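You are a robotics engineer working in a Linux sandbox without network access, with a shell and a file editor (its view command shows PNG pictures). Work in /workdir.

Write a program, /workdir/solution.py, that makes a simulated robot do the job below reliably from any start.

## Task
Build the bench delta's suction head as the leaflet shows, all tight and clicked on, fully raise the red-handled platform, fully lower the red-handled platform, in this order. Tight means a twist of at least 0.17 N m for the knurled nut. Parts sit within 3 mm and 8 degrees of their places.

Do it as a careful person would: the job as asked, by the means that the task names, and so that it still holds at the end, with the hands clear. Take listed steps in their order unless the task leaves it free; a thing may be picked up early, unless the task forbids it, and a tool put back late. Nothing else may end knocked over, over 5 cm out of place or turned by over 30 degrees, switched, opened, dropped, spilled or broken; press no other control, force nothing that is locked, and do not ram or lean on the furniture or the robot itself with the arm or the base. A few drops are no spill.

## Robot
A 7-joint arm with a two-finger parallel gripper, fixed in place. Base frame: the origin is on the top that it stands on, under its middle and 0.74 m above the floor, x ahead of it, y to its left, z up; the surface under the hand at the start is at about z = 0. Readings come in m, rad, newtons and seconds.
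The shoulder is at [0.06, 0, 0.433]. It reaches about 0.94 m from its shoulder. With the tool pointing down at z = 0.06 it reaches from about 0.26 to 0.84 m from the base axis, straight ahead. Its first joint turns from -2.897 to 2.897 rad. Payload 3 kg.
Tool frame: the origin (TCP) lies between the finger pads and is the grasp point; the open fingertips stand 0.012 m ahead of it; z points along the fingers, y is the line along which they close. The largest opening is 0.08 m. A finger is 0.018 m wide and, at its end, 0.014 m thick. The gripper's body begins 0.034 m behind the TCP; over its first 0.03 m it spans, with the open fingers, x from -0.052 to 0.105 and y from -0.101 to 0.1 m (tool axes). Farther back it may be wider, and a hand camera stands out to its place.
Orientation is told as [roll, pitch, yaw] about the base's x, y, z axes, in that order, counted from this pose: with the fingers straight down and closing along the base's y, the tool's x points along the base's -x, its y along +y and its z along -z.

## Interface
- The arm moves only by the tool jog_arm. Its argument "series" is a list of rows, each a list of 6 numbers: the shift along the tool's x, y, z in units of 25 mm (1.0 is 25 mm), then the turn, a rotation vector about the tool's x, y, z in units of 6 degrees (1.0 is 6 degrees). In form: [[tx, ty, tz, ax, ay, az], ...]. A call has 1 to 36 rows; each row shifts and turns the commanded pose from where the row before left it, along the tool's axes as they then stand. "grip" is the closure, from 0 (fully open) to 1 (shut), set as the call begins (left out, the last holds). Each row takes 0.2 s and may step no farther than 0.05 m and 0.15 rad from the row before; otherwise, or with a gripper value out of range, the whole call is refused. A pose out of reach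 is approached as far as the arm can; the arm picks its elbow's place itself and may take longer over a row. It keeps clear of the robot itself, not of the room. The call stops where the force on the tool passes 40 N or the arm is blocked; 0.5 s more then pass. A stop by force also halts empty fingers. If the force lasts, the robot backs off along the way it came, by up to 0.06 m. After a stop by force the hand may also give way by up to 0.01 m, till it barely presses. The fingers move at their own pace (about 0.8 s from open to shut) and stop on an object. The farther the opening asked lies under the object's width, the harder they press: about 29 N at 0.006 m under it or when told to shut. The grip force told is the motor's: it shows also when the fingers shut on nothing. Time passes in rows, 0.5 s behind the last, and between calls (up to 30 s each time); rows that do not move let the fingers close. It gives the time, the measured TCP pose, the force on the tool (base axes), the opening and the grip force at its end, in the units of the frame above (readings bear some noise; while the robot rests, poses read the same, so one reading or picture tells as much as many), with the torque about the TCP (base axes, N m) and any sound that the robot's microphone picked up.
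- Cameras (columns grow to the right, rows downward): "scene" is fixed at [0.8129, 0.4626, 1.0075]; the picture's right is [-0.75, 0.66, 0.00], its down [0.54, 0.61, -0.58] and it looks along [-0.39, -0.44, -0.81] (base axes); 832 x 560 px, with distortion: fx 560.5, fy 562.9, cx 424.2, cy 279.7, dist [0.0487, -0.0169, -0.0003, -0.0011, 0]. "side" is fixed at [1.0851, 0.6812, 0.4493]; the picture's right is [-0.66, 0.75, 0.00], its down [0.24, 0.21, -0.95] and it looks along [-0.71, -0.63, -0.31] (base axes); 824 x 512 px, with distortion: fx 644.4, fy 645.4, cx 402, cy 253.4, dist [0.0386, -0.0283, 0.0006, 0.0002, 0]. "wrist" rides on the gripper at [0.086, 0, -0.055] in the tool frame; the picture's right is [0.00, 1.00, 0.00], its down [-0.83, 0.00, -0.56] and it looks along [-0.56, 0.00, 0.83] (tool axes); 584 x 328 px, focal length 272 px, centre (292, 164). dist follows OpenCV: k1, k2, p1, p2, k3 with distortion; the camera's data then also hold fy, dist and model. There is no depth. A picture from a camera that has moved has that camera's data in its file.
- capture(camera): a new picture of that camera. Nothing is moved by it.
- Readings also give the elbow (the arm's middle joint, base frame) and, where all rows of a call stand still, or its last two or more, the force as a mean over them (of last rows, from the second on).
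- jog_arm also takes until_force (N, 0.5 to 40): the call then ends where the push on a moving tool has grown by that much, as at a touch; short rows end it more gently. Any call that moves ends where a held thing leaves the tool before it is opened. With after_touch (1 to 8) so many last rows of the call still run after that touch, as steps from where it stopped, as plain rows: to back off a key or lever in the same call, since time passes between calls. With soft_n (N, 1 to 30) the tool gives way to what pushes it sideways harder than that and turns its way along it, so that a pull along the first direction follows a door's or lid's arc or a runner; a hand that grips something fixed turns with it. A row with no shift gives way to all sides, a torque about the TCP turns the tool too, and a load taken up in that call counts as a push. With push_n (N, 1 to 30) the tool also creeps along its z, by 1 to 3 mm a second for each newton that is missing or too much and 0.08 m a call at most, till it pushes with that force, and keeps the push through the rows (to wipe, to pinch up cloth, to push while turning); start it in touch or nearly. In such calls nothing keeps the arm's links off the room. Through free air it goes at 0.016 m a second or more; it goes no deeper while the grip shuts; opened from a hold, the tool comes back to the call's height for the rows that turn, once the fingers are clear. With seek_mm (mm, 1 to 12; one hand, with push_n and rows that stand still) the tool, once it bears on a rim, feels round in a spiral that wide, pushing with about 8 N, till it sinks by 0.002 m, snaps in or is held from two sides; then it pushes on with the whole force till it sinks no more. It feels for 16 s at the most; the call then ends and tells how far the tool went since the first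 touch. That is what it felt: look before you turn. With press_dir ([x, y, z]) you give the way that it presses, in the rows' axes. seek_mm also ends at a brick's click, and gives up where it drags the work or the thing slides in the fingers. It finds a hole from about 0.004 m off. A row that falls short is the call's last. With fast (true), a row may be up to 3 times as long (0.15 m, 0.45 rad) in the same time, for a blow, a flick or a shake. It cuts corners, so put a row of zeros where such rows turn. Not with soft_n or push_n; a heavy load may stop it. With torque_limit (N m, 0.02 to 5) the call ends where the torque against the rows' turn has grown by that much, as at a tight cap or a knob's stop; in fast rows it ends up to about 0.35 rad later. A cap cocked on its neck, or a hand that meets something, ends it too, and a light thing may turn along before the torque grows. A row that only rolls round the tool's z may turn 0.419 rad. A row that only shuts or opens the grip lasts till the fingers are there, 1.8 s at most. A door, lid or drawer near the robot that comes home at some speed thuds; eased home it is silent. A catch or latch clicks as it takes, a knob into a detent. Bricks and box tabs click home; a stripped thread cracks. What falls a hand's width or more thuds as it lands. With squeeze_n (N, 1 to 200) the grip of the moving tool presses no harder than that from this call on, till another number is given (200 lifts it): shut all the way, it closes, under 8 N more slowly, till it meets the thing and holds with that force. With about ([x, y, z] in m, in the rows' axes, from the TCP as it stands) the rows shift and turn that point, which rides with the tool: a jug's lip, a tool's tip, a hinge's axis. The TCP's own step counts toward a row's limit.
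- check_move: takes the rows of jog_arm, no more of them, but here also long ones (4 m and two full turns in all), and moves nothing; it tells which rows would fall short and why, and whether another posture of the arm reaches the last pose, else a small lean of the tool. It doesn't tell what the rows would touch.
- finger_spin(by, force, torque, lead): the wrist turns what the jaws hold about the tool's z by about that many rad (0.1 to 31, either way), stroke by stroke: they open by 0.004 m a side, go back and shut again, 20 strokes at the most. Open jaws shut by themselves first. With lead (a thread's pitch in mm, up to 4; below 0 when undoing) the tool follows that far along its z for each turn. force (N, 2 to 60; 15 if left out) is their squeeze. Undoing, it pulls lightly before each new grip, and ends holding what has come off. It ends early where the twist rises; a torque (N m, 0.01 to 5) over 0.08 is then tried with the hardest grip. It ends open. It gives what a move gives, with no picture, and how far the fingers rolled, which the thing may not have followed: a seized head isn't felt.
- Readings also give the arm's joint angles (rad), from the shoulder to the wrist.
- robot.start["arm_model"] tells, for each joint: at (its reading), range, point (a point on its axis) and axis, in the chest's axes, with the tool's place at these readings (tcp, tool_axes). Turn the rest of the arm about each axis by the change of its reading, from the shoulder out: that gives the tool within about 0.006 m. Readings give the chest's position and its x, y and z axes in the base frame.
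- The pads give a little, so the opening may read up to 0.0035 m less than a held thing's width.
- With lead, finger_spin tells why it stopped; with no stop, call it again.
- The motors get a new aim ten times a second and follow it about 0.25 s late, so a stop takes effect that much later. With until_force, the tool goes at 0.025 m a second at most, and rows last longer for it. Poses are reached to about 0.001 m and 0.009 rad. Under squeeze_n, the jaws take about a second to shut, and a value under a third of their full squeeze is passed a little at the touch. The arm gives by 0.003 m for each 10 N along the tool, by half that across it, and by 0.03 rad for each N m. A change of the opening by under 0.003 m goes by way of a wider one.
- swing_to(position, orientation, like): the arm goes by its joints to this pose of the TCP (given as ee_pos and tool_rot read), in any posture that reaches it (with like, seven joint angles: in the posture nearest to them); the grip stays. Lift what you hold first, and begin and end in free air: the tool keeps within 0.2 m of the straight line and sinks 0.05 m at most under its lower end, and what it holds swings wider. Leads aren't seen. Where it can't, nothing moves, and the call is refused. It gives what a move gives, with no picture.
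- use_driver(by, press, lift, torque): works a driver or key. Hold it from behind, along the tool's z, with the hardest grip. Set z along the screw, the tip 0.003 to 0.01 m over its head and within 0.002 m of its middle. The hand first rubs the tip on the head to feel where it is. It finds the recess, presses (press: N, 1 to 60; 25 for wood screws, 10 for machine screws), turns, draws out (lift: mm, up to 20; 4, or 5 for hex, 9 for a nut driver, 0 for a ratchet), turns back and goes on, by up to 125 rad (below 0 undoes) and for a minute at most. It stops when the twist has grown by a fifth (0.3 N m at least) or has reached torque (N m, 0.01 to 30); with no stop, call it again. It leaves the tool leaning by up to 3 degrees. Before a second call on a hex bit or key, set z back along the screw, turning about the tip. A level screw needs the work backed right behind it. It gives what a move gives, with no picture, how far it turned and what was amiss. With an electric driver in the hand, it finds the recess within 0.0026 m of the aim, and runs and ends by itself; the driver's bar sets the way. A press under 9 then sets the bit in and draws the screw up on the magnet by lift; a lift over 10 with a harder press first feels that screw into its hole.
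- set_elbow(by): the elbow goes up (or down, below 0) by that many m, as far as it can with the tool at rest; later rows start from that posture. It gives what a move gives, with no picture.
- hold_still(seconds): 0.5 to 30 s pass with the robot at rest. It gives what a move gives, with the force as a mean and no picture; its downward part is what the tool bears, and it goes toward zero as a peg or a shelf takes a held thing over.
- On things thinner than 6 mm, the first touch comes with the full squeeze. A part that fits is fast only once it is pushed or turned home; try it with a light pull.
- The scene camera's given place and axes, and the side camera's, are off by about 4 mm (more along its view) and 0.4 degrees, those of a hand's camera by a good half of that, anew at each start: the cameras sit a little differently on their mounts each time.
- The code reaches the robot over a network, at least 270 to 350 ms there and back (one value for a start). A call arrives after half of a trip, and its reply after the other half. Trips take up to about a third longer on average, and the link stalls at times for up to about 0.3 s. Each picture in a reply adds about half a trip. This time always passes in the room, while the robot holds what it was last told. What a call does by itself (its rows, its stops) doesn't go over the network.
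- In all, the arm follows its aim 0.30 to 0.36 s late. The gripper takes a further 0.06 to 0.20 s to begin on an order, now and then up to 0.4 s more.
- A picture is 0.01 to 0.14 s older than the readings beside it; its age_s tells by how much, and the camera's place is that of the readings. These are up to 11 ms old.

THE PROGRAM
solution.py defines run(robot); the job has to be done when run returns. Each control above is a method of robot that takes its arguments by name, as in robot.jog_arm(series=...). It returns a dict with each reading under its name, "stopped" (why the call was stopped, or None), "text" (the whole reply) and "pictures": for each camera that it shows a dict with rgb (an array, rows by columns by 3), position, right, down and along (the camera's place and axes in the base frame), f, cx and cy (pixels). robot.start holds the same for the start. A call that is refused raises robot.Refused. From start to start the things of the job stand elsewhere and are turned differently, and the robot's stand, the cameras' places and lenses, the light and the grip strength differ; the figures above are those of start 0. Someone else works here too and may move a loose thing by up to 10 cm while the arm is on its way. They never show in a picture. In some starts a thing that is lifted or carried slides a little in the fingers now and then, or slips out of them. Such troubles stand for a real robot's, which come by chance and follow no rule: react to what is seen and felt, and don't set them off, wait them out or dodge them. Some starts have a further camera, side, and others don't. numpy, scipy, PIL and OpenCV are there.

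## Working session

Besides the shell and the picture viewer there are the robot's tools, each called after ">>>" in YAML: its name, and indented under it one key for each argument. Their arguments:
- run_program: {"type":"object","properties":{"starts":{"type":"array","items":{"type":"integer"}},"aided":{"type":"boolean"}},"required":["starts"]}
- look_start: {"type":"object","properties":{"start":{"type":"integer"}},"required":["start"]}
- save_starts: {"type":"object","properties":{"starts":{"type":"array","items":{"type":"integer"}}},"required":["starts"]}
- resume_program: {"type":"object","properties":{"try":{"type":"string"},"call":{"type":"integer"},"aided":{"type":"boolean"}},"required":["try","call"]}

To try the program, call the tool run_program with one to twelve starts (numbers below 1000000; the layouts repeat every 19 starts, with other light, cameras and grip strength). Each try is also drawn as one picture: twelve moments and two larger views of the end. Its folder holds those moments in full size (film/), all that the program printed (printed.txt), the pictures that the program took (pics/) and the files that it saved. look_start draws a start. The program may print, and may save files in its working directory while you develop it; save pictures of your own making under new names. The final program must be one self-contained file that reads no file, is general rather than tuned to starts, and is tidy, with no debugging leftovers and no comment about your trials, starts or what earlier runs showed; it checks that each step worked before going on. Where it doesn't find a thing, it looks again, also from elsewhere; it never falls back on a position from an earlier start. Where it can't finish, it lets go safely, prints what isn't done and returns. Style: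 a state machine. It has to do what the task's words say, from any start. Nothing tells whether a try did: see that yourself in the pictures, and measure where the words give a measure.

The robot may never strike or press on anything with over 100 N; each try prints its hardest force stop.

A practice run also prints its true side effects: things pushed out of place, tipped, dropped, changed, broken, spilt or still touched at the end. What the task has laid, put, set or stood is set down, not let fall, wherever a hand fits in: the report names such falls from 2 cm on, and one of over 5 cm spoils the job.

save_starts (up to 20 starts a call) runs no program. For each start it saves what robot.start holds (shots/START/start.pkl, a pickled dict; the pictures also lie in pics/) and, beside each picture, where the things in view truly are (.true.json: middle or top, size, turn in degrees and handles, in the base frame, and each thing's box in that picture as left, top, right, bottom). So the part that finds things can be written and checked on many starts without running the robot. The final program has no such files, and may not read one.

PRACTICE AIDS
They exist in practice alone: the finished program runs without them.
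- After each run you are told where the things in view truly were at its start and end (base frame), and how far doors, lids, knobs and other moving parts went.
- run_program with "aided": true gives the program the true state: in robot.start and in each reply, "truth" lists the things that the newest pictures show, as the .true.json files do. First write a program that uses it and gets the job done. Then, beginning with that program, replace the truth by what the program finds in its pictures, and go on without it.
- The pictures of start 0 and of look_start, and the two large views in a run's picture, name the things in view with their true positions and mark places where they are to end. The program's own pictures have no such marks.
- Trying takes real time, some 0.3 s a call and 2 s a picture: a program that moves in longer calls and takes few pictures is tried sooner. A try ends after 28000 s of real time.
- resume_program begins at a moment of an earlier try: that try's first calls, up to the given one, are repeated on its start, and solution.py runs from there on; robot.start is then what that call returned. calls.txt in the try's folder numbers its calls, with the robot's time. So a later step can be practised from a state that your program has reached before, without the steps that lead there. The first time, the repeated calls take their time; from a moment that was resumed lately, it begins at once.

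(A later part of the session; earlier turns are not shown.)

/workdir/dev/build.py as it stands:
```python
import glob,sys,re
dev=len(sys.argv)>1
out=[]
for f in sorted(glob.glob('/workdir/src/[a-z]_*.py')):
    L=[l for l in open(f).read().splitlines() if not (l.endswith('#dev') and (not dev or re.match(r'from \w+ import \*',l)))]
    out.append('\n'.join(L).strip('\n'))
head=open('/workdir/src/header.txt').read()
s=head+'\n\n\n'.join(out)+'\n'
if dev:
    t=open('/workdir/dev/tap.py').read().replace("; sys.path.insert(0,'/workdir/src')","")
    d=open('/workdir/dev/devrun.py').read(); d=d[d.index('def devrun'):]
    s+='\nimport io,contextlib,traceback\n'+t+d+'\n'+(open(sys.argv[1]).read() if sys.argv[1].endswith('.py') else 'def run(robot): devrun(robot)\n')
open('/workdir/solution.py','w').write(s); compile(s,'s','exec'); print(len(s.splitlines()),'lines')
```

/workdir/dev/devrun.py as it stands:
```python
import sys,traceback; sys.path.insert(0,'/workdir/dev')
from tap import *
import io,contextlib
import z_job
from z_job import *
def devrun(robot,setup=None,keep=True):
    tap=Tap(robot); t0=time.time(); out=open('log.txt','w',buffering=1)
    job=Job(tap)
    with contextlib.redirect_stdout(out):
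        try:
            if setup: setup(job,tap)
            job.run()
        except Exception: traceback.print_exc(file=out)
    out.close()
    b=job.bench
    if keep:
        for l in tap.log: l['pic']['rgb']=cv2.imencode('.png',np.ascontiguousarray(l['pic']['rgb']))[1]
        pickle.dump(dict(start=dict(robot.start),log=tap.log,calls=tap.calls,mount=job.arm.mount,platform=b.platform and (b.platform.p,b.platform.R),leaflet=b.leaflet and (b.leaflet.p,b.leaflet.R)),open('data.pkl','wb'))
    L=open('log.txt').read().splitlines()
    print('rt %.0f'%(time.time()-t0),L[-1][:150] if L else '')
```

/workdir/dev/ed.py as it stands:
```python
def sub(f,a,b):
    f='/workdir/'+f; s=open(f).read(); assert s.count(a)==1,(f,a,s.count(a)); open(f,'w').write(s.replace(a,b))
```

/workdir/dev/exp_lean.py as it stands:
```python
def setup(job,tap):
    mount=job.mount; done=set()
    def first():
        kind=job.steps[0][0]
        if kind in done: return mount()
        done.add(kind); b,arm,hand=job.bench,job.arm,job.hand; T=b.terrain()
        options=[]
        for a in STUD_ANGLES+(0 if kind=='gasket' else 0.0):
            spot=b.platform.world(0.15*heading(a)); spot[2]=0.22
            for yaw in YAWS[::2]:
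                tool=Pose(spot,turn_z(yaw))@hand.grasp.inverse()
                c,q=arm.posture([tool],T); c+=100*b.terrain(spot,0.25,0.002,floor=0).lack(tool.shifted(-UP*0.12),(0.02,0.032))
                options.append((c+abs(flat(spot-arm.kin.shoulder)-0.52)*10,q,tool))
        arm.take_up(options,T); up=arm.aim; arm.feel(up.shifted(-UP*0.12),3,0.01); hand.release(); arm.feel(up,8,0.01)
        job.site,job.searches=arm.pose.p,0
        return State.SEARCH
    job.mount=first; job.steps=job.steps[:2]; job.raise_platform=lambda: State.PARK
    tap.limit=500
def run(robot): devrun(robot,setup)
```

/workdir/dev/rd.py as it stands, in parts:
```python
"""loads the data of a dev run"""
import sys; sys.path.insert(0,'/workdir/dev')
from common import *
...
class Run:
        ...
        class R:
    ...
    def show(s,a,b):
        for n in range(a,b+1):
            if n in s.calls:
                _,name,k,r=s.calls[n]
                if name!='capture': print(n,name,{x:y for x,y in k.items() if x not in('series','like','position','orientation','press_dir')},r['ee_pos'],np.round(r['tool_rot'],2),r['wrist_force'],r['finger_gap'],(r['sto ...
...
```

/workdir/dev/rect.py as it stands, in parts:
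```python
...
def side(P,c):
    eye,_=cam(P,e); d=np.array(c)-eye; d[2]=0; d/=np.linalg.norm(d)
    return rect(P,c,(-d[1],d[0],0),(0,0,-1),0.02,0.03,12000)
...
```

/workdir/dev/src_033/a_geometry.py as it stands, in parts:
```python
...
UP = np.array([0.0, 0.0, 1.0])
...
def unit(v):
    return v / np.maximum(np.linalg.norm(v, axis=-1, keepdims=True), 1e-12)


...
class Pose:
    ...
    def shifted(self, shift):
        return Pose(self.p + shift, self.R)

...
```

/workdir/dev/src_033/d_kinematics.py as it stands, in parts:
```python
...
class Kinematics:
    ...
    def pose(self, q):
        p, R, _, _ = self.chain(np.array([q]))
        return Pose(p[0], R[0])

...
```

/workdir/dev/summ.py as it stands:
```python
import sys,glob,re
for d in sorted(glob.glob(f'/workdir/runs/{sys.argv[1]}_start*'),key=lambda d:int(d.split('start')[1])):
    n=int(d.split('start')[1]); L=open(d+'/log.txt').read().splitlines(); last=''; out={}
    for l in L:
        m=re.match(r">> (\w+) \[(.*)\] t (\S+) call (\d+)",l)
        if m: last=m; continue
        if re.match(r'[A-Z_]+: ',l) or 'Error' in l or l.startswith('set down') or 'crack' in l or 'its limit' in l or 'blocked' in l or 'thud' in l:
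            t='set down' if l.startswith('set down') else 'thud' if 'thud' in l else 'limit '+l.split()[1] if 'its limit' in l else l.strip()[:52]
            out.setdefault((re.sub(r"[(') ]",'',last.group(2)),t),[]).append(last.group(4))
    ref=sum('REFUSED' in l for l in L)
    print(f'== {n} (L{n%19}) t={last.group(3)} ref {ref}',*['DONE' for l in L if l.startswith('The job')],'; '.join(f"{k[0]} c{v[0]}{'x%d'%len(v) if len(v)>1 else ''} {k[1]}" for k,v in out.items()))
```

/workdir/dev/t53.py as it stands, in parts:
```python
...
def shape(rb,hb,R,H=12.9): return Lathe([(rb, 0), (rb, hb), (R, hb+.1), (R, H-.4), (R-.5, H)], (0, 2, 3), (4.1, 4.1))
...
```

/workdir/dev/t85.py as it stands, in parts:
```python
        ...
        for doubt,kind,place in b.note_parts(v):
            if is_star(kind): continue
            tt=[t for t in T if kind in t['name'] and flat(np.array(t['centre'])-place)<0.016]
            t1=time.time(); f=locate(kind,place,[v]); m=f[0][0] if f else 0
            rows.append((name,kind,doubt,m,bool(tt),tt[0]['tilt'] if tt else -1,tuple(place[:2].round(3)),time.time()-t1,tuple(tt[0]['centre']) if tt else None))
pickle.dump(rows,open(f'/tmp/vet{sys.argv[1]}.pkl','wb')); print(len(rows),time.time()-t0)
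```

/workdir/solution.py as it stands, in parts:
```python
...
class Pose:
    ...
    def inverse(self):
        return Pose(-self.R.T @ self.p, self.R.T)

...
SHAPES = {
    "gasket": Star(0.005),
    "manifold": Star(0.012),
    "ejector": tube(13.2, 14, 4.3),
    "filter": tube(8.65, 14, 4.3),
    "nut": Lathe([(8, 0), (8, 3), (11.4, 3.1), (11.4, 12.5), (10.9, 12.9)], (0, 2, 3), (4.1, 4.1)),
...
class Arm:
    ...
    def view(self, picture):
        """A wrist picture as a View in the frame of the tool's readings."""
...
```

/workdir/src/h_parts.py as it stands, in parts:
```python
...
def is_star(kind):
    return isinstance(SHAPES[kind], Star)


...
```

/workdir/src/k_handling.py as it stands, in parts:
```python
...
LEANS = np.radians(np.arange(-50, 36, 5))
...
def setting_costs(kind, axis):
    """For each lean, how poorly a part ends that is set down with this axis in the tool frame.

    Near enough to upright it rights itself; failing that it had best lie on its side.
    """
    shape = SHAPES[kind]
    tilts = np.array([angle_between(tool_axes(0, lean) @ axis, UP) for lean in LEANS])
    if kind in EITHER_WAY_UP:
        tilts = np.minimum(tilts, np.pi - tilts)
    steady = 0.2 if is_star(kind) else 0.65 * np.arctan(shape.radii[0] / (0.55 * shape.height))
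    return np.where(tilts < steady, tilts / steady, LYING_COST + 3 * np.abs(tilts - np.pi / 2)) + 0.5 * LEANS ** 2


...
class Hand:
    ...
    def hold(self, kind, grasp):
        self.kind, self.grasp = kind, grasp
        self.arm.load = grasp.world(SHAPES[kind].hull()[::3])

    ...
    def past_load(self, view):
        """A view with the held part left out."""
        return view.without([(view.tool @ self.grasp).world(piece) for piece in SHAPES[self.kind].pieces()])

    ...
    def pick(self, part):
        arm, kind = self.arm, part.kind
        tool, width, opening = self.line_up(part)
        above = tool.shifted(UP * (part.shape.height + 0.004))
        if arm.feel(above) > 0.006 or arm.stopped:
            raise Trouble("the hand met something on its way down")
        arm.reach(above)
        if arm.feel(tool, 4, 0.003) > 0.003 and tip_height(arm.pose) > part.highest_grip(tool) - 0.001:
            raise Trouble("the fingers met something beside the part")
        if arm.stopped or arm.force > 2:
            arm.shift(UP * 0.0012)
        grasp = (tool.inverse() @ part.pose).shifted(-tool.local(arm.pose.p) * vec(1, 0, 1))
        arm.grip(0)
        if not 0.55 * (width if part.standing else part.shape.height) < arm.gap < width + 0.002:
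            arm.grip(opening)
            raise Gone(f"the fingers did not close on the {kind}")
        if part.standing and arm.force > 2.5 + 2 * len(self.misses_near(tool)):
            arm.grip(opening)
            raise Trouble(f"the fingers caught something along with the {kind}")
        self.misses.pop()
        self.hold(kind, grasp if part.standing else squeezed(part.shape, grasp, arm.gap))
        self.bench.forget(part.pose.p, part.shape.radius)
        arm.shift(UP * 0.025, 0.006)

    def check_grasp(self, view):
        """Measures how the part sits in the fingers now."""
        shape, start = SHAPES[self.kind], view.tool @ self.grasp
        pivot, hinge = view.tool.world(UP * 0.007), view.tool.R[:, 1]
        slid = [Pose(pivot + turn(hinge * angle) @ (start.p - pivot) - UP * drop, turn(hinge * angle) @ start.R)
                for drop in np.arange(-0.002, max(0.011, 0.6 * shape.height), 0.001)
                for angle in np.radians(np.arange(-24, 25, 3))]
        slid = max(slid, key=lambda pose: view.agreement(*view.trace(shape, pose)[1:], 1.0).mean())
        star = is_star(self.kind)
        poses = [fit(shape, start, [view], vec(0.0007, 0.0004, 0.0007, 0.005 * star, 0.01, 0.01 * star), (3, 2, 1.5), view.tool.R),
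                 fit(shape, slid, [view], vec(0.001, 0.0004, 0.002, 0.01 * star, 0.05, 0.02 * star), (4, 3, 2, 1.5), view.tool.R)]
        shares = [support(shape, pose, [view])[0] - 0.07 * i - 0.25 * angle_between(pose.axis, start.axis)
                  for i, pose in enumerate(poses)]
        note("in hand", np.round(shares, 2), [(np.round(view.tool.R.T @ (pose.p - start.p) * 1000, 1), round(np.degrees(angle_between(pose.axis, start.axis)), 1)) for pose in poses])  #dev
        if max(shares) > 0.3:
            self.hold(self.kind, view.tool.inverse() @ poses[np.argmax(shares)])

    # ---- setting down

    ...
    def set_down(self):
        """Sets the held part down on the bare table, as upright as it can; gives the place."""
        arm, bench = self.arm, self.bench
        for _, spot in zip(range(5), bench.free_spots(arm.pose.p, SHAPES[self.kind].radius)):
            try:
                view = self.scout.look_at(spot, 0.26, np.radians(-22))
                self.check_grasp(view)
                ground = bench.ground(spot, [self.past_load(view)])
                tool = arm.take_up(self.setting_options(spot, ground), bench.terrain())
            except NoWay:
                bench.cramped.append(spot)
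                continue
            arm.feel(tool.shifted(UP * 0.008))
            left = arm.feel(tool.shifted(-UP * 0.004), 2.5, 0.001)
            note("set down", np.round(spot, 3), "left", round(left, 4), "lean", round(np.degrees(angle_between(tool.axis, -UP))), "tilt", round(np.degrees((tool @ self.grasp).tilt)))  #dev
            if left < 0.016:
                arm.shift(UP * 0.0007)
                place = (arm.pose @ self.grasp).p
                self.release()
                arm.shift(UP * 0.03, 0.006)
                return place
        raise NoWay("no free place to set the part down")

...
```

```bash
cd /workdir; python dev/build.py >/dev/null; python dev/summ.py 035 | cut -c1-500; for s in 160 164 166; do echo == $s; grep -E "examine|set down|grasp lean" runs/035_start$s/log.txt | cut -c1-120 | grep -v -E "examine \w+ [13]" ; done; echo; sed -n '/>> SEARCH/,$p' runs/035_start175/log.txt | cut -c1-200 | head -50
```

```text
== 160 (L8) t=607.6 ref 0 gasket,3 c62x3 PICK: the fingers met something beside the part; gasket,3 c161 set down
== 164 (L12) t=304.8 ref 1 
== 166 (L14) t=464.3 ref 1 gasket,3 c65 PICK: the hand met something on its way down; gasket,3 c97 set down
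== 175 (L4) t=702.6 ref 0 gasket,3 c67x4 PICK: the fingers met something beside the part; gasket,3 c86 PICK: the hand met something on its way down; gasket,3 c150x2 PICK: the fingers did not close on the gasket
== 160
examine gasket 2 [(0.84, array([ 0.6817, -0.0624,  0.0213]), 0)]
grasp lean 0 opening 0.012 tips 0.0183 lack 0.0
examine gasket 2 [(0.79, array([0.6084, 0.0062, 0.0269]), 28)]
examine gasket 4 [(0.81, array([0.6085, 0.0061, 0.0274]), 29)]
grasp lean 29 opening 0.012 tips 0.0206 lack 0.0
examine gasket 2 [(0.82, array([0.6083, 0.0062, 0.0273]), 28)]
examine gasket 4 [(0.81, array([0.6083, 0.0062, 0.0274]), 29)]
grasp lean 29 opening 0.012 tips 0.0206 lack 0.0
examine gasket 2 [(0.82, array([0.6079, 0.0064, 0.0274]), 29)]
examine gasket 4 [(0.82, array([0.608 , 0.0063, 0.0276]), 29)]
grasp lean 29 opening 0.012 tips 0.0207 lack 0.0
examine gasket 2 [(0.8, array([0.6077, 0.0065, 0.0271]), 29)]
examine gasket 4 [(0.79, array([0.6077, 0.0064, 0.0276]), 29)]
grasp lean 20 opening 0.012 tips 0.0081 lack 0.0
set down [0.09 0.42 0.  ] left 0.0044 lean 50 tilt 60
examine gasket 2 [(0.91, array([0.0861, 0.3831, 0.0015]), 0)]
grasp lean 0 opening 0.012 tips 0.0001 lack 0.0
examine manifold 2 [(0.89, array([ 0.6404, -0.2288,  0.0131]), 0)]
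grasp lean 0 opening 0.012 tips 0.0116 lack 0.0
examine manifold 2 [(0.89, array([0.6026, 0.0245, 0.0093]), 6)]
grasp lean 24 opening 0.012 tips 0.0109 lack 0.0
== 164
examine gasket 2 [(0.85, array([ 0.1621, -0.1832,  0.0224]), 0)]
grasp lean 0 opening 0.012 tips 0.0194 lack 0.0
examine gasket 2 [(0.89, array([ 0.41  , -0.4163,  0.0056]), 5)]
grasp lean 20 opening 0.012 tips 0.0051 lack 0.0
examine manifold 2 [(0.88, array([ 0.2967, -0.0714,  0.0139]), 0)]
grasp lean 0 opening 0.012 tips 0.0124 lack 0.0
examine manifold 2 [(0.87, array([ 0.4161, -0.4351,  0.0099]), 7)]
grasp lean 24 opening 0.012 tips 0.01 lack 0.0
== 166
examine gasket 2 [(0.84, array([0.7007, 0.4246, 0.0219]), 0)]
grasp lean 10 opening 0.012 tips 0.0189 lack 0.0
examine gasket 2 [(0.82, array([0.3015, 0.3962, 0.0253]), 32)]
examine gasket 4 [(0.81, array([0.3015, 0.3963, 0.0251]), 32)]
grasp lean 24 opening 0.005 tips 0.0135 lack 0.0
examine gasket 2 [(0.82, array([0.3018, 0.3961, 0.0249]), 31)]
examine gasket 4 [(0.82, array([0.3017, 0.3961, 0.025 ]), 32)]
grasp lean 5 opening 0.012 tips 0.0083 lack 0.0
set down [0.32 0.06 0.  ] left 0.0036 lean 25 tilt 46
examine gasket 2 [(0.85, array([0.3429, 0.0507, 0.0019]), 0)]
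grasp lean 0 opening 0.012 tips 0.0003 lack 0.0
examine manifold 2 [(0.84, array([0.7133, 0.2902, 0.0252]), 0)]
grasp lean 0 opening 0.012 tips 0.0237 lack 0.0
examine manifold 2 [(0.83, array([0.29  , 0.4139, 0.0111]), 5)]
grasp lean 5 opening 0.012 tips 0.0111 lack 0.0

>> SEARCH [('gasket', 3)] t 115.0 call 46
>> FETCH [('gasket', 3)] t 138.4 call 56
examine gasket 1 [(0.8, array([ 0.4305, -0.2328,  0.0235]), 29)]
examine gasket 2 [(0.84, array([ 0.4306, -0.2328,  0.0239]), 29)]
examine gasket 3 [(0.83, array([ 0.4305, -0.2328,  0.0239]), 29)]
examine gasket 4 [(0.81, array([ 0.4306, -0.2327,  0.0239]), 29)]
>> PICK [('gasket', 3)] t 176.2 call 67
hover 0.82 [-0.3 -0.2  0. ] 0.75
grasp lean 28 opening 0.005 tips 0.0193 lack 0.0
PICK: the fingers met something beside the part
>> FETCH [('gasket', 3)] t 197.7 call 75
examine gasket 1 [(0.8, array([ 0.4306, -0.2328,  0.0241]), 29)]
examine gasket 2 [(0.84, array([ 0.4305, -0.2329,  0.0241]), 30)]
examine gasket 3 [(0.82, array([ 0.4305, -0.2327,  0.024 ]), 29)]
examine gasket 4 [(0.8, array([ 0.4306, -0.2327,  0.0238]), 29)]
>> PICK [('gasket', 3)] t 235.2 call 86
hover 0.78 [-0.1  0.   0. ] 0.58
grasp lean 24 opening 0.012 tips 0.0127 lack 0.0
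PICK: the hand met something on its way down
>> FETCH [('gasket', 3)] t 251.9 call 90
examine gasket 1 [(0.79, array([ 0.4309, -0.2329,  0.0227]), 28)]
examine gasket 2 [(0.75, array([ 0.4307, -0.2324,  0.0233]), 28)]
examine gasket 3 [(0.83, array([ 0.4306, -0.2327,  0.024 ]), 29)]
examine gasket 4 [(0.81, array([ 0.4306, -0.2327,  0.0239]), 29)]
>> PICK [('gasket', 3)] t 287.1 call 102
hover 0.81 [-0.1 -0.1  0. ] 0.76
grasp lean 28 opening 0.005 tips 0.0193 lack 0.0
PICK: the fingers met something beside the part
>> FETCH [('gasket', 3)] t 312.9 call 111
>> SEARCH [('gasket', 3)] t 312.9 call 111
>> FETCH [('gasket', 3)] t 377.4 call 139
examine gasket 1 [(0.8, array([ 0.4307, -0.2326,  0.0229]), 29)]
examine gasket 2 [(0.79, array([ 0.4306, -0.2324,  0.0235]), 28)]
examine gasket 3 [(0.83, array([ 0.4305, -0.2326,  0.024 ]), 29)]
examine gasket 4 [(0.81, array([ 0.4306, -0.2325,  0.0239]), 29)]
>> PICK [('gasket', 3)] t 412.8 call 150
hover 0.79 [0.2 0.2 0. ] 0.65
grasp lean 20 opening 0.012 tips 0.0084 lack 0.0
PICK: the fingers did not close on the gasket
>> FETCH [('gasket', 3)] t 437.8 call 161
examine gasket 1 [(0.81, array([ 0.4218, -0.2451,  0.0237]), 27)]
examine gasket 2 [(0.78, array([ 0.4219, -0.2449,  0.0219]), 25)]
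examine gasket 3 [(0.82, array([ 0.4218, -0.245 ,  0.0222]), 26)]
examine gasket 4 [(0.79, array([ 0.4218, -0.2449,  0.0222]), 26)]
>> PICK [('gasket', 3)] t 472.2 call 171
hover 0.79 [0.2 0.1 0. ] 0.6
grasp lean 23 opening 0.005 tips 0.0154 lack 0.0
PICK: the fingers met something beside the part
>> FETCH [('gasket', 3)] t 494.1 call 179
>> SEARCH [('gasket', 3)] t 494.1 call 179
```

```bash
cd /workdir; cat > /tmp/e8.py <<'E'
import sys; sys.path.insert(0,'/workdir/dev')
from ed import sub
sub('src/k_handling.py','''        above = tool.shifted(UP * (part.shape.height + 0.004))
''','''        slope = 0.02 * np.sin(part.pose.tilt) * is_star(kind)
        above = tool.shifted(unit(UP - tool.R[2, 1] * tool.R[:, 1]) * (part.shape.height + 0.004 + slope))
''')
sub('src/k_handling.py','''    steady = 0.2 if is_star(kind) else 0.65 * np.arctan(shape.radii[0] / (0.55 * shape.height))
''','''    if is_star(kind):
        return 2.5 * tilts + 0.5 * LEANS ** 2
    steady = 0.65 * np.arctan(shape.radii[0] / (0.55 * shape.height))
''')
sub('src/k_handling.py','''    Near enough to upright it rights itself; failing that it had best lie on its side.
''','''    Near enough to upright a turned part rights itself; failing that it had best lie on its side.
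''')
sub('dev/exp_lean.py','job.steps[:2]','job.steps[:1]')
E
python /tmp/e8.py; python dev/build.py dev/exp_lean.py; cd dev; python - <<'E' | cut -c1-170
from rd import *
r=Run('035_start175'); r.show(87,90); r.show(157,161)
E
```

```text
2337 lines
87 swing_to {} [0.4543, -0.2404, 0.08] [-0.39  0.17  2.57] [0.1, 1.2, 0.1] 0.0254  
88 jog_arm {'grip': 0.6} [0.4544, -0.2404, 0.0799] [-0.39  0.17  2.57] [0.6, -0.3, -1.4] 0.0321  
90 jog_arm {'until_force': 5} [0.4549, -0.24, 0.0372] [-0.39  0.17  2.57] [0.2, -0.6, -0.2] 0.0321 stopped in row 10: the force on the tool changed by as much  
157 jog_arm {} [0.4771, -0.2499, 0.0311] [-0.   -0.34  2.77] [-0.1, 0.5, 0.9] 0.0352  
158 jog_arm {'until_force': 4} [0.4776, -0.2507, 0.0229] [-0.   -0.35  2.77] [-0.6, -1.4, -1.4] 0.0352  
159 jog_arm {} [0.4777, -0.2507, 0.0242] [-0.   -0.35  2.77] [-0.3, 0.3, 0.5] 0.0352  
160 jog_arm {'grip': 1.0} [0.4779, -0.2507, 0.0247] [-0.   -0.35  2.77] [0.8, -0.6, 1.6] 0.0  
161 jog_arm {'grip': 0.5549999999999999} [0.4773, -0.25, 0.0244] [-0.   -0.35  2.77] [-0.2, -0.2, 0.1] 0.0359  
```

>>> run_program:
  starts: [160,166,175]
  aided: true

```text
start 160: the program ran to its end; ended at 496 s after 255 calls; force stops 0; side effects: none; picture: runs/036_start160/film.png
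truly, at the start (base frame, m): bench delta middle [0.456, 0.053, 0.035], turned 135.0 degrees; star gasket middle [0.674, -0.073, 0.023], turned 144.0 degrees; star manifold middle [0.648, -0.24, 0.014], turned -145.0 degrees; brass filter middle [0.124, 0.304, 0.007], turned -135.0 degrees; brass filter middle [0.42, 0.245, 0.015], turned -125.0 degrees; brass filter middle [0.446, 0.33, 0.007], turned -152.0 degrees; blue ejector middle [0.571, 0.217, 0.007], turned -144.0 degrees; knurled nut middle [0.338, 0.436, 0.007], turned -24.0 degrees; knurled nut middle [0.344, 0.163, 0.015], turned -180.0 degrees; knurled nut middle [0.214, 0.434, 0.007], turned 29.0 degrees; knurled nut middle [0.482, 0.298, 0.007], turned 155.0 degrees; small suction cup middle [0.287, 0.276, 0.022], turned 94.0 degrees; small suction cup middle [0.349, 0.339, 0.022], turned -176.0 degrees; small suction cup middle [0.265, 0.394, 0.014], turned 5.0 degrees; white muffler middle [0.204, 0.254, 0.019], turned -142.0 degrees; red-handled platform middle [0.465, 0.063, 0.137], slid to 0.0001 (shut 0.0, open 0.06)
truly, at the end (base frame, m): bench delta middle [0.456, 0.053, 0.035], turned 135.0 degrees; star gasket middle [0.878, -0.238, 0.003], turned -107.0 degrees; star manifold middle [0.648, -0.24, 0.014], turned -145.0 degrees; brass filter middle [0.124, 0.304, 0.007], turned -135.0 degrees; brass filter middle [0.42, 0.245, 0.015], turned -125.0 degrees; brass filter middle [0.446, 0.33, 0.007], turned -152.0 degrees; blue ejector middle [0.571, 0.217, 0.007], turned -144.0 degrees; knurled nut middle [0.338, 0.436, 0.007], turned -24.0 degrees; knurled nut middle [0.344, 0.163, 0.015], turned -180.0 degrees; knurled nut middle [0.214, 0.434, 0.007], turned 29.0 degrees; knurled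 nut middle [0.482, 0.298, 0.007], turned 155.0 degrees; small suction cup middle [0.287, 0.276, 0.022], turned 94.0 degrees; small suction cup middle [0.349, 0.339, 0.022], turned -176.0 degrees; small suction cup middle [0.265, 0.394, 0.014], turned 5.0 degrees; white muffler middle [0.204, 0.254, 0.019], turned -142.0 degrees; red-handled platform middle [0.465, 0.063, 0.137], slid to 0.0001 (shut 0.0, open 0.06)
truly, parts that move: red-handled platform slides from 0 (shut) to 60 (open) mm: 0.1 at the start, 0.1 to 0.1 on the way, 0.1 at the end
rt 283 Not done: mount the gasket, raise the platform, lower the platform

start 166: the program ran to its end; ended at 343 s after 139 calls; force stops 0; side effects: none; picture: runs/036_start166/film.png
truly, at the start (base frame, m): bench delta middle [0.435, 0.31, 0.035], turned -180.0 degrees; star gasket middle [0.702, 0.411, 0.023], turned -175.0 degrees; star manifold middle [0.715, 0.277, 0.026], turned -175.0 degrees; brass filter middle [0.433, 0.482, 0.007], turned 8.0 degrees; brass filter middle [0.173, 0.303, 0.015], turned -17.0 degrees; brass filter middle [0.123, 0.333, 0.015], turned 84.0 degrees; blue ejector middle [0.078, 0.424, 0.015], turned -71.0 degrees; knurled nut middle [0.075, 0.277, 0.015], turned -167.0 degrees; knurled nut middle [0.209, 0.489, 0.007], turned 0.0 degrees; knurled nut middle [0.387, 0.47, 0.007], turned 50.0 degrees; knurled nut middle [0.212, 0.437, 0.015], turned 85.0 degrees; small suction cup middle [0.013, 0.297, 0.014], turned -52.0 degrees; small suction cup middle [0.08, 0.363, 0.022], turned 14.0 degrees; small suction cup middle [0.024, 0.399, 0.014], turned 179.0 degrees; white muffler middle [0.238, 0.309, 0.019], turned 110.0 degrees; red-handled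 platform middle [0.435, 0.323, 0.137], slid to 0.0001 (shut 0.0, open 0.06)
truly, at the end (base frame, m): bench delta middle [0.435, 0.31, 0.035], turned -180.0 degrees; star gasket middle [0.447, 0.316, 0.141], turned -60.0 degrees; star manifold middle [0.715, 0.277, 0.026], turned -175.0 degrees; brass filter middle [0.433, 0.482, 0.007], turned 8.0 degrees; brass filter middle [0.173, 0.303, 0.015], turned -17.0 degrees; brass filter middle [0.123, 0.333, 0.015], turned 84.0 degrees; blue ejector middle [0.078, 0.424, 0.015], turned -71.0 degrees; knurled nut middle [0.075, 0.277, 0.015], turned -167.0 degrees; knurled nut middle [0.209, 0.489, 0.007], turned 0.0 degrees; knurled nut middle [0.387, 0.47, 0.007], turned 50.0 degrees; knurled nut middle [0.212, 0.437, 0.015], turned 85.0 degrees; small suction cup middle [0.013, 0.297, 0.014], turned -52.0 degrees; small suction cup middle [0.08, 0.363, 0.022], turned 14.0 degrees; small suction cup middle [0.024, 0.399, 0.014], turned 179.0 degrees; white muffler middle [0.238, 0.309, 0.019], turned 110.0 degrees; red-handled platform middle [0.435, 0.323, 0.137], slid to 0.0 (shut 0.0, open 0.06)
truly, parts that move: red-handled platform slides from 0 (shut) to 60 (open) mm: 0.1 at the start, -0 to 0.1 on the way, 0 at the end
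rt 176 Not done: raise the platform, lower the platform

start 175: the program ran to its end; ended at 201 s after 87 calls; force stops 0; side effects: none; picture: runs/036_start175/film.png
truly, at the start (base frame, m): bench delta middle [0.36, -0.085, 0.035], turned 90.0 degrees; star gasket middle [0.427, -0.354, 0.023], turned 83.0 degrees; star manifold middle [0.293, -0.337, 0.026], turned 83.0 degrees; brass filter middle [0.516, -0.018, 0.007], turned -55.0 degrees; brass filter middle [0.568, 0.023, 0.007], turned -166.0 degrees; brass filter middle [0.523, 0.101, 0.007], turned 127.0 degrees; blue ejector middle [0.541, 0.152, 0.007], turned -7.0 degrees; knurled nut middle [0.477, 0.199, 0.015], turned -97.0 degrees; knurled nut middle [0.5, 0.32, 0.007], turned 36.0 degrees; knurled nut middle [0.378, 0.166, 0.015], turned 77.0 degrees; knurled nut middle [0.258, 0.214, 0.015], turned 104.0 degrees; small suction cup middle [0.363, 0.309, 0.014], turned 172.0 degrees; small suction cup middle [0.183, 0.208, 0.014], turned 173.0 degrees; small suction cup middle [0.402, 0.219, 0.022], turned 114.0 degrees; white muffler middle [0.54, 0.256, 0.011], turned 5.0 degrees; red-handled platform middle [0.373, -0.085, 0.137], slid to 0.0001 (shut 0.0, open 0.06)
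truly, at the end (base frame, m): bench delta middle [0.36, -0.085, 0.035], turned 90.0 degrees; star gasket middle [0.347, -0.085, 0.141], turned 90.0 degrees; star manifold middle [0.293, -0.337, 0.026], turned 83.0 degrees; brass filter middle [0.516, -0.018, 0.007], turned -55.0 degrees; brass filter middle [0.568, 0.023, 0.007], turned -166.0 degrees; brass filter middle [0.523, 0.101, 0.007], turned 127.0 degrees; blue ejector middle [0.541, 0.152, 0.007], turned -7.0 degrees; knurled nut middle [0.477, 0.199, 0.015], turned -97.0 degrees; knurled nut middle [0.5, 0.32, 0.007], turned 36.0 degrees; knurled nut middle [0.378, 0.166, 0.015], turned 77.0 degrees; knurled nut middle [0.258, 0.214, 0.015], turned 104.0 degrees; small suction cup middle [0.363, 0.309, 0.014], turned 172.0 degrees; small suction cup middle [0.183, 0.208, 0.014], turned 173.0 degrees; small suction cup middle [0.402, 0.219, 0.022], turned 114.0 degrees; white muffler middle [0.54, 0.256, 0.011], turned 5.0 degrees; red-handled platform middle [0.373, -0.085, 0.137], slid to 0.0 (shut 0.0, open 0.06)
truly, parts that move: red-handled platform slides from 0 (shut) to 60 (open) mm: 0.1 at the start, -0 to 0.1 on the way, 0 at the end
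rt 93 Not done: raise the platform, lower the platform
```

```bash
cd /workdir; python dev/build.py >/dev/null; python dev/summ.py 036 | cut -c1-500; for s in 166 175; do echo == $s; grep -E "examine|set down|grasp lean" runs/036_start$s/log.txt | cut -c1-120 | grep -v -E "examine \w+ [13]" ; done; echo; sed -n '/>> SEARCH/,$p' runs/036_start160/log.txt | cut -c1-200 | head -50
```

```text
== 160 (L8) t=476.9 ref 24 gasket,3 c74x9 SET_DOWN: no free place to set the part down; gasket,3 c227 GIVE_UP: no free place to set the part down
== 166 (L14) t=335.6 ref 0 gasket,3 c63 PICK: the fingers met something beside the part; gasket,3 c100 set down
== 175 (L4) t=194.3 ref 0 
== 166
examine gasket 2 [(0.83, array([0.7008, 0.4246, 0.022 ]), 0)]
grasp lean 10 opening 0.012 tips 0.019 lack 0.0
examine gasket 2 [(0.8, array([0.3038, 0.3938, 0.0256]), 33)]
examine gasket 4 [(0.81, array([0.3035, 0.3939, 0.0257]), 33)]
grasp lean 25 opening 0.005 tips 0.0139 lack 0.0
examine gasket 2 [(0.8, array([0.3036, 0.3939, 0.026 ]), 33)]
examine gasket 4 [(0.78, array([0.3036, 0.3941, 0.0259]), 33)]
grasp lean 5 opening 0.012 tips 0.0087 lack 0.0
set down [0.32 0.06 0.  ] left 0.0076 lean 20 tilt 26
examine gasket 2 [(0.86, array([0.3205, 0.0509, 0.0016]), 0)]
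grasp lean 0 opening 0.012 tips 0.0004 lack 0.0
== 175
examine gasket 2 [(0.89, array([ 0.4395, -0.3557,  0.0215]), 0)]
grasp lean 0 opening 0.012 tips 0.0185 lack 0.0
examine gasket 2 [(0.82, array([ 0.4433, -0.2063,  0.0091]), 12)]
grasp lean 23 opening 0.012 tips 0.0053 lack 0.0

>> SEARCH [('gasket', 3)] t 105.8 call 43
>> FETCH [('gasket', 3)] t 119.3 call 51
examine gasket 1 [(0.74, array([0.6082, 0.0059, 0.0258]), 26)]
examine gasket 2 [(0.81, array([0.6084, 0.0057, 0.0273]), 28)]
examine gasket 3 [(0.82, array([0.6084, 0.0056, 0.0274]), 29)]
examine gasket 4 [(0.8, array([0.6084, 0.0056, 0.0273]), 29)]
>> PICK [('gasket', 3)] t 149.6 call 62
hover 0.76 [-0.2 -0.   0. ] 0.73
grasp lean 29 opening 0.012 tips 0.0205 lack 0.0
>> SET_DOWN [('gasket', 3)] t 177.1 call 74
in hand [0.14 0.06] [(array([ 0.1, -0.3,  0.4]), 0.2), (array([0.6, 0.1, 0.1]), 2.3)]
in hand [0.15 0.1 ] [(array([ 0.1, -0.3,  0.3]), 0.1), (array([0.6, 0.1, 0.2]), 2.4)]
in hand [0.16 0.1 ] [(array([ 0.1, -0.3,  0.2]), 0.0), (array([0.5, 0.2, 0.1]), 2.4)]
   REFUSED swing_to it found no way there; nothing moved
in hand [0.18 0.12] [(array([ 0.3, -0.5,  0.5]), 0.3), (array([ 1.4,  0. , -0.5]), 2.9)]
   REFUSED swing_to it found no way there; nothing moved
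in hand [0.13 0.01] [(array([ 0. , -0.3, -0.3]), 0.1), (array([2.2, 0.2, 8.3]), 17.3)]
SET_DOWN: no free place to set the part down
>> SET_DOWN [('gasket', 3)] t 214.1 call 94
in hand [0.17 0.13] [(array([ 0. , -0.2,  0.3]), 0.2), (array([0.6, 0.1, 0.1]), 2.6)]
in hand [0.18 0.05] [(array([ 0.1, -0.3,  0.6]), 0.2), (array([-4.2, -0.1,  6.7]), 6.3)]
in hand [0.13 0.08] [(array([ 0.1, -0.4,  0.4]), 0.1), (array([ 0.8,  0.1, -0. ]), 2.4)]
in hand [0.15 0.09] [(array([ 0.1, -0.3,  0.4]), 0.2), (array([0.5, 0.1, 0. ]), 2.5)]
in hand [0.18 0.13] [(array([ 0.1, -0.2,  0.5]), 0.3), (array([ 0.6,  0.1, -0.1]), 2.5)]
SET_DOWN: no free place to set the part down
>> SET_DOWN [('gasket', 3)] t 235.8 call 106
in hand [0.13 0.1 ] [(array([ 0.2, -0.3,  0.4]), 0.2), (array([0.6, 0.1, 0.1]), 2.6)]
in hand [0.14 0.07] [(array([ 0.2, -0.3,  0.4]), 0.1), (array([0.5, 0.1, 0.1]), 2.6)]
in hand [0.18 0.06] [(array([ 0.2, -0.3,  0.5]), 0.2), (array([-4.2, -0.1,  6.8]), 5.7)]
   REFUSED swing_to it found no way there; nothing moved
   REFUSED swing_to it found no way there; nothing moved
in hand [ 0.15 -0.03] [(array([ 0. , -0.4,  0.4]), 0.3), (array([ 0.2, -0.1, 18.1]), 23.5)]
   REFUSED swing_to it found no way there; nothing moved
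   REFUSED swing_to it found no way there; nothing moved
   REFUSED swing_to it found no way there; nothing moved
   REFUSED swing_to it found no way there; nothing moved
in hand [0.14 0.06] [(array([-0.1, -0.4,  0. ]), 0.2), (array([0.5, 0. , 0. ]), 2.6)]
SET_DOWN: no free place to set the part down
>> SET_DOWN [('gasket', 3)] t 283.1 call 133
in hand [0.14 0.08] [(array([ 0.2, -0.3,  0.5]), 0.2), (array([0.5, 0.1, 0.1]), 2.6)]
in hand [0.14 0.09] [(array([ 0. , -0.4,  0.3]), 0.2), (array([ 0.7,  0.1, -0.1]), 2.7)]
in hand [0.14 0.09] [(array([ 0.3, -0.3,  0.6]), 0.2), (array([0.6, 0.1, 0.1]), 2.6)]
   REFUSED swing_to it found no way there; nothing moved
in hand [0.16 0.02] [(array([ 0.2, -0.3,  0.3]), 0.1), (array([ 3.2, -0. ,  5.7]), 18.7)]
in hand [ 0.16 -0.04] [(array([ 0.1, -0.4,  0.4]), 0.4), (array([ 0.2, -0. , 18.1]), 23.7)]
SET_DOWN: no free place to set the part down
>> SET_DOWN [('gasket', 3)] t 307.8 call 148
in hand [0.15 0.11] [(array([ 0.3, -0.4,  0.3]), 0.1), (array([ 0.8, -0. , -0.3]), 2.8)]
   REFUSED swing_to it found no way there; nothing moved
   REFUSED swing_to it found no way there; nothing moved
```

```bash
cd /workdir; cat > /tmp/e9.py <<'E'
import sys; sys.path.insert(0,'/workdir/dev')
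from ed import sub
sub('src/k_handling.py','''        """Measures how the part sits in the fingers now."""
''','''        """Measures how the part sits in the fingers now; tells whether the picture showed that."""
''')
sub('src/k_handling.py','''            self.hold(self.kind, view.tool.inverse() @ poses[np.argmax(shares)])
''','''            self.hold(self.kind, view.tool.inverse() @ poses[np.argmax(shares)])
        return max(shares) > 0.3
''')
sub('src/k_handling.py','''                self.check_grasp(view)
                ground = bench.ground(spot, [self.past_load(view)])
''','''                ground = bench.ground(spot, [self.past_load(view)] if self.check_grasp(view) else [])
''')
sub('src/k_handling.py','''            if left < 0.016:
''','''            if left < max(0.016, 0.5 * SHAPES[self.kind].radius):
''')
E
python /tmp/e9.py; python dev/build.py; rm -rf dev/src_037; cp -r src dev/src_037; grep -n "note(\|#dev" solution.py; python -m pyflakes solution.py 2>&1 | head; awk 'length>130' solution.py | wc -l
```

```text
2260 lines
python3.13: No module named pyflakes
1
```

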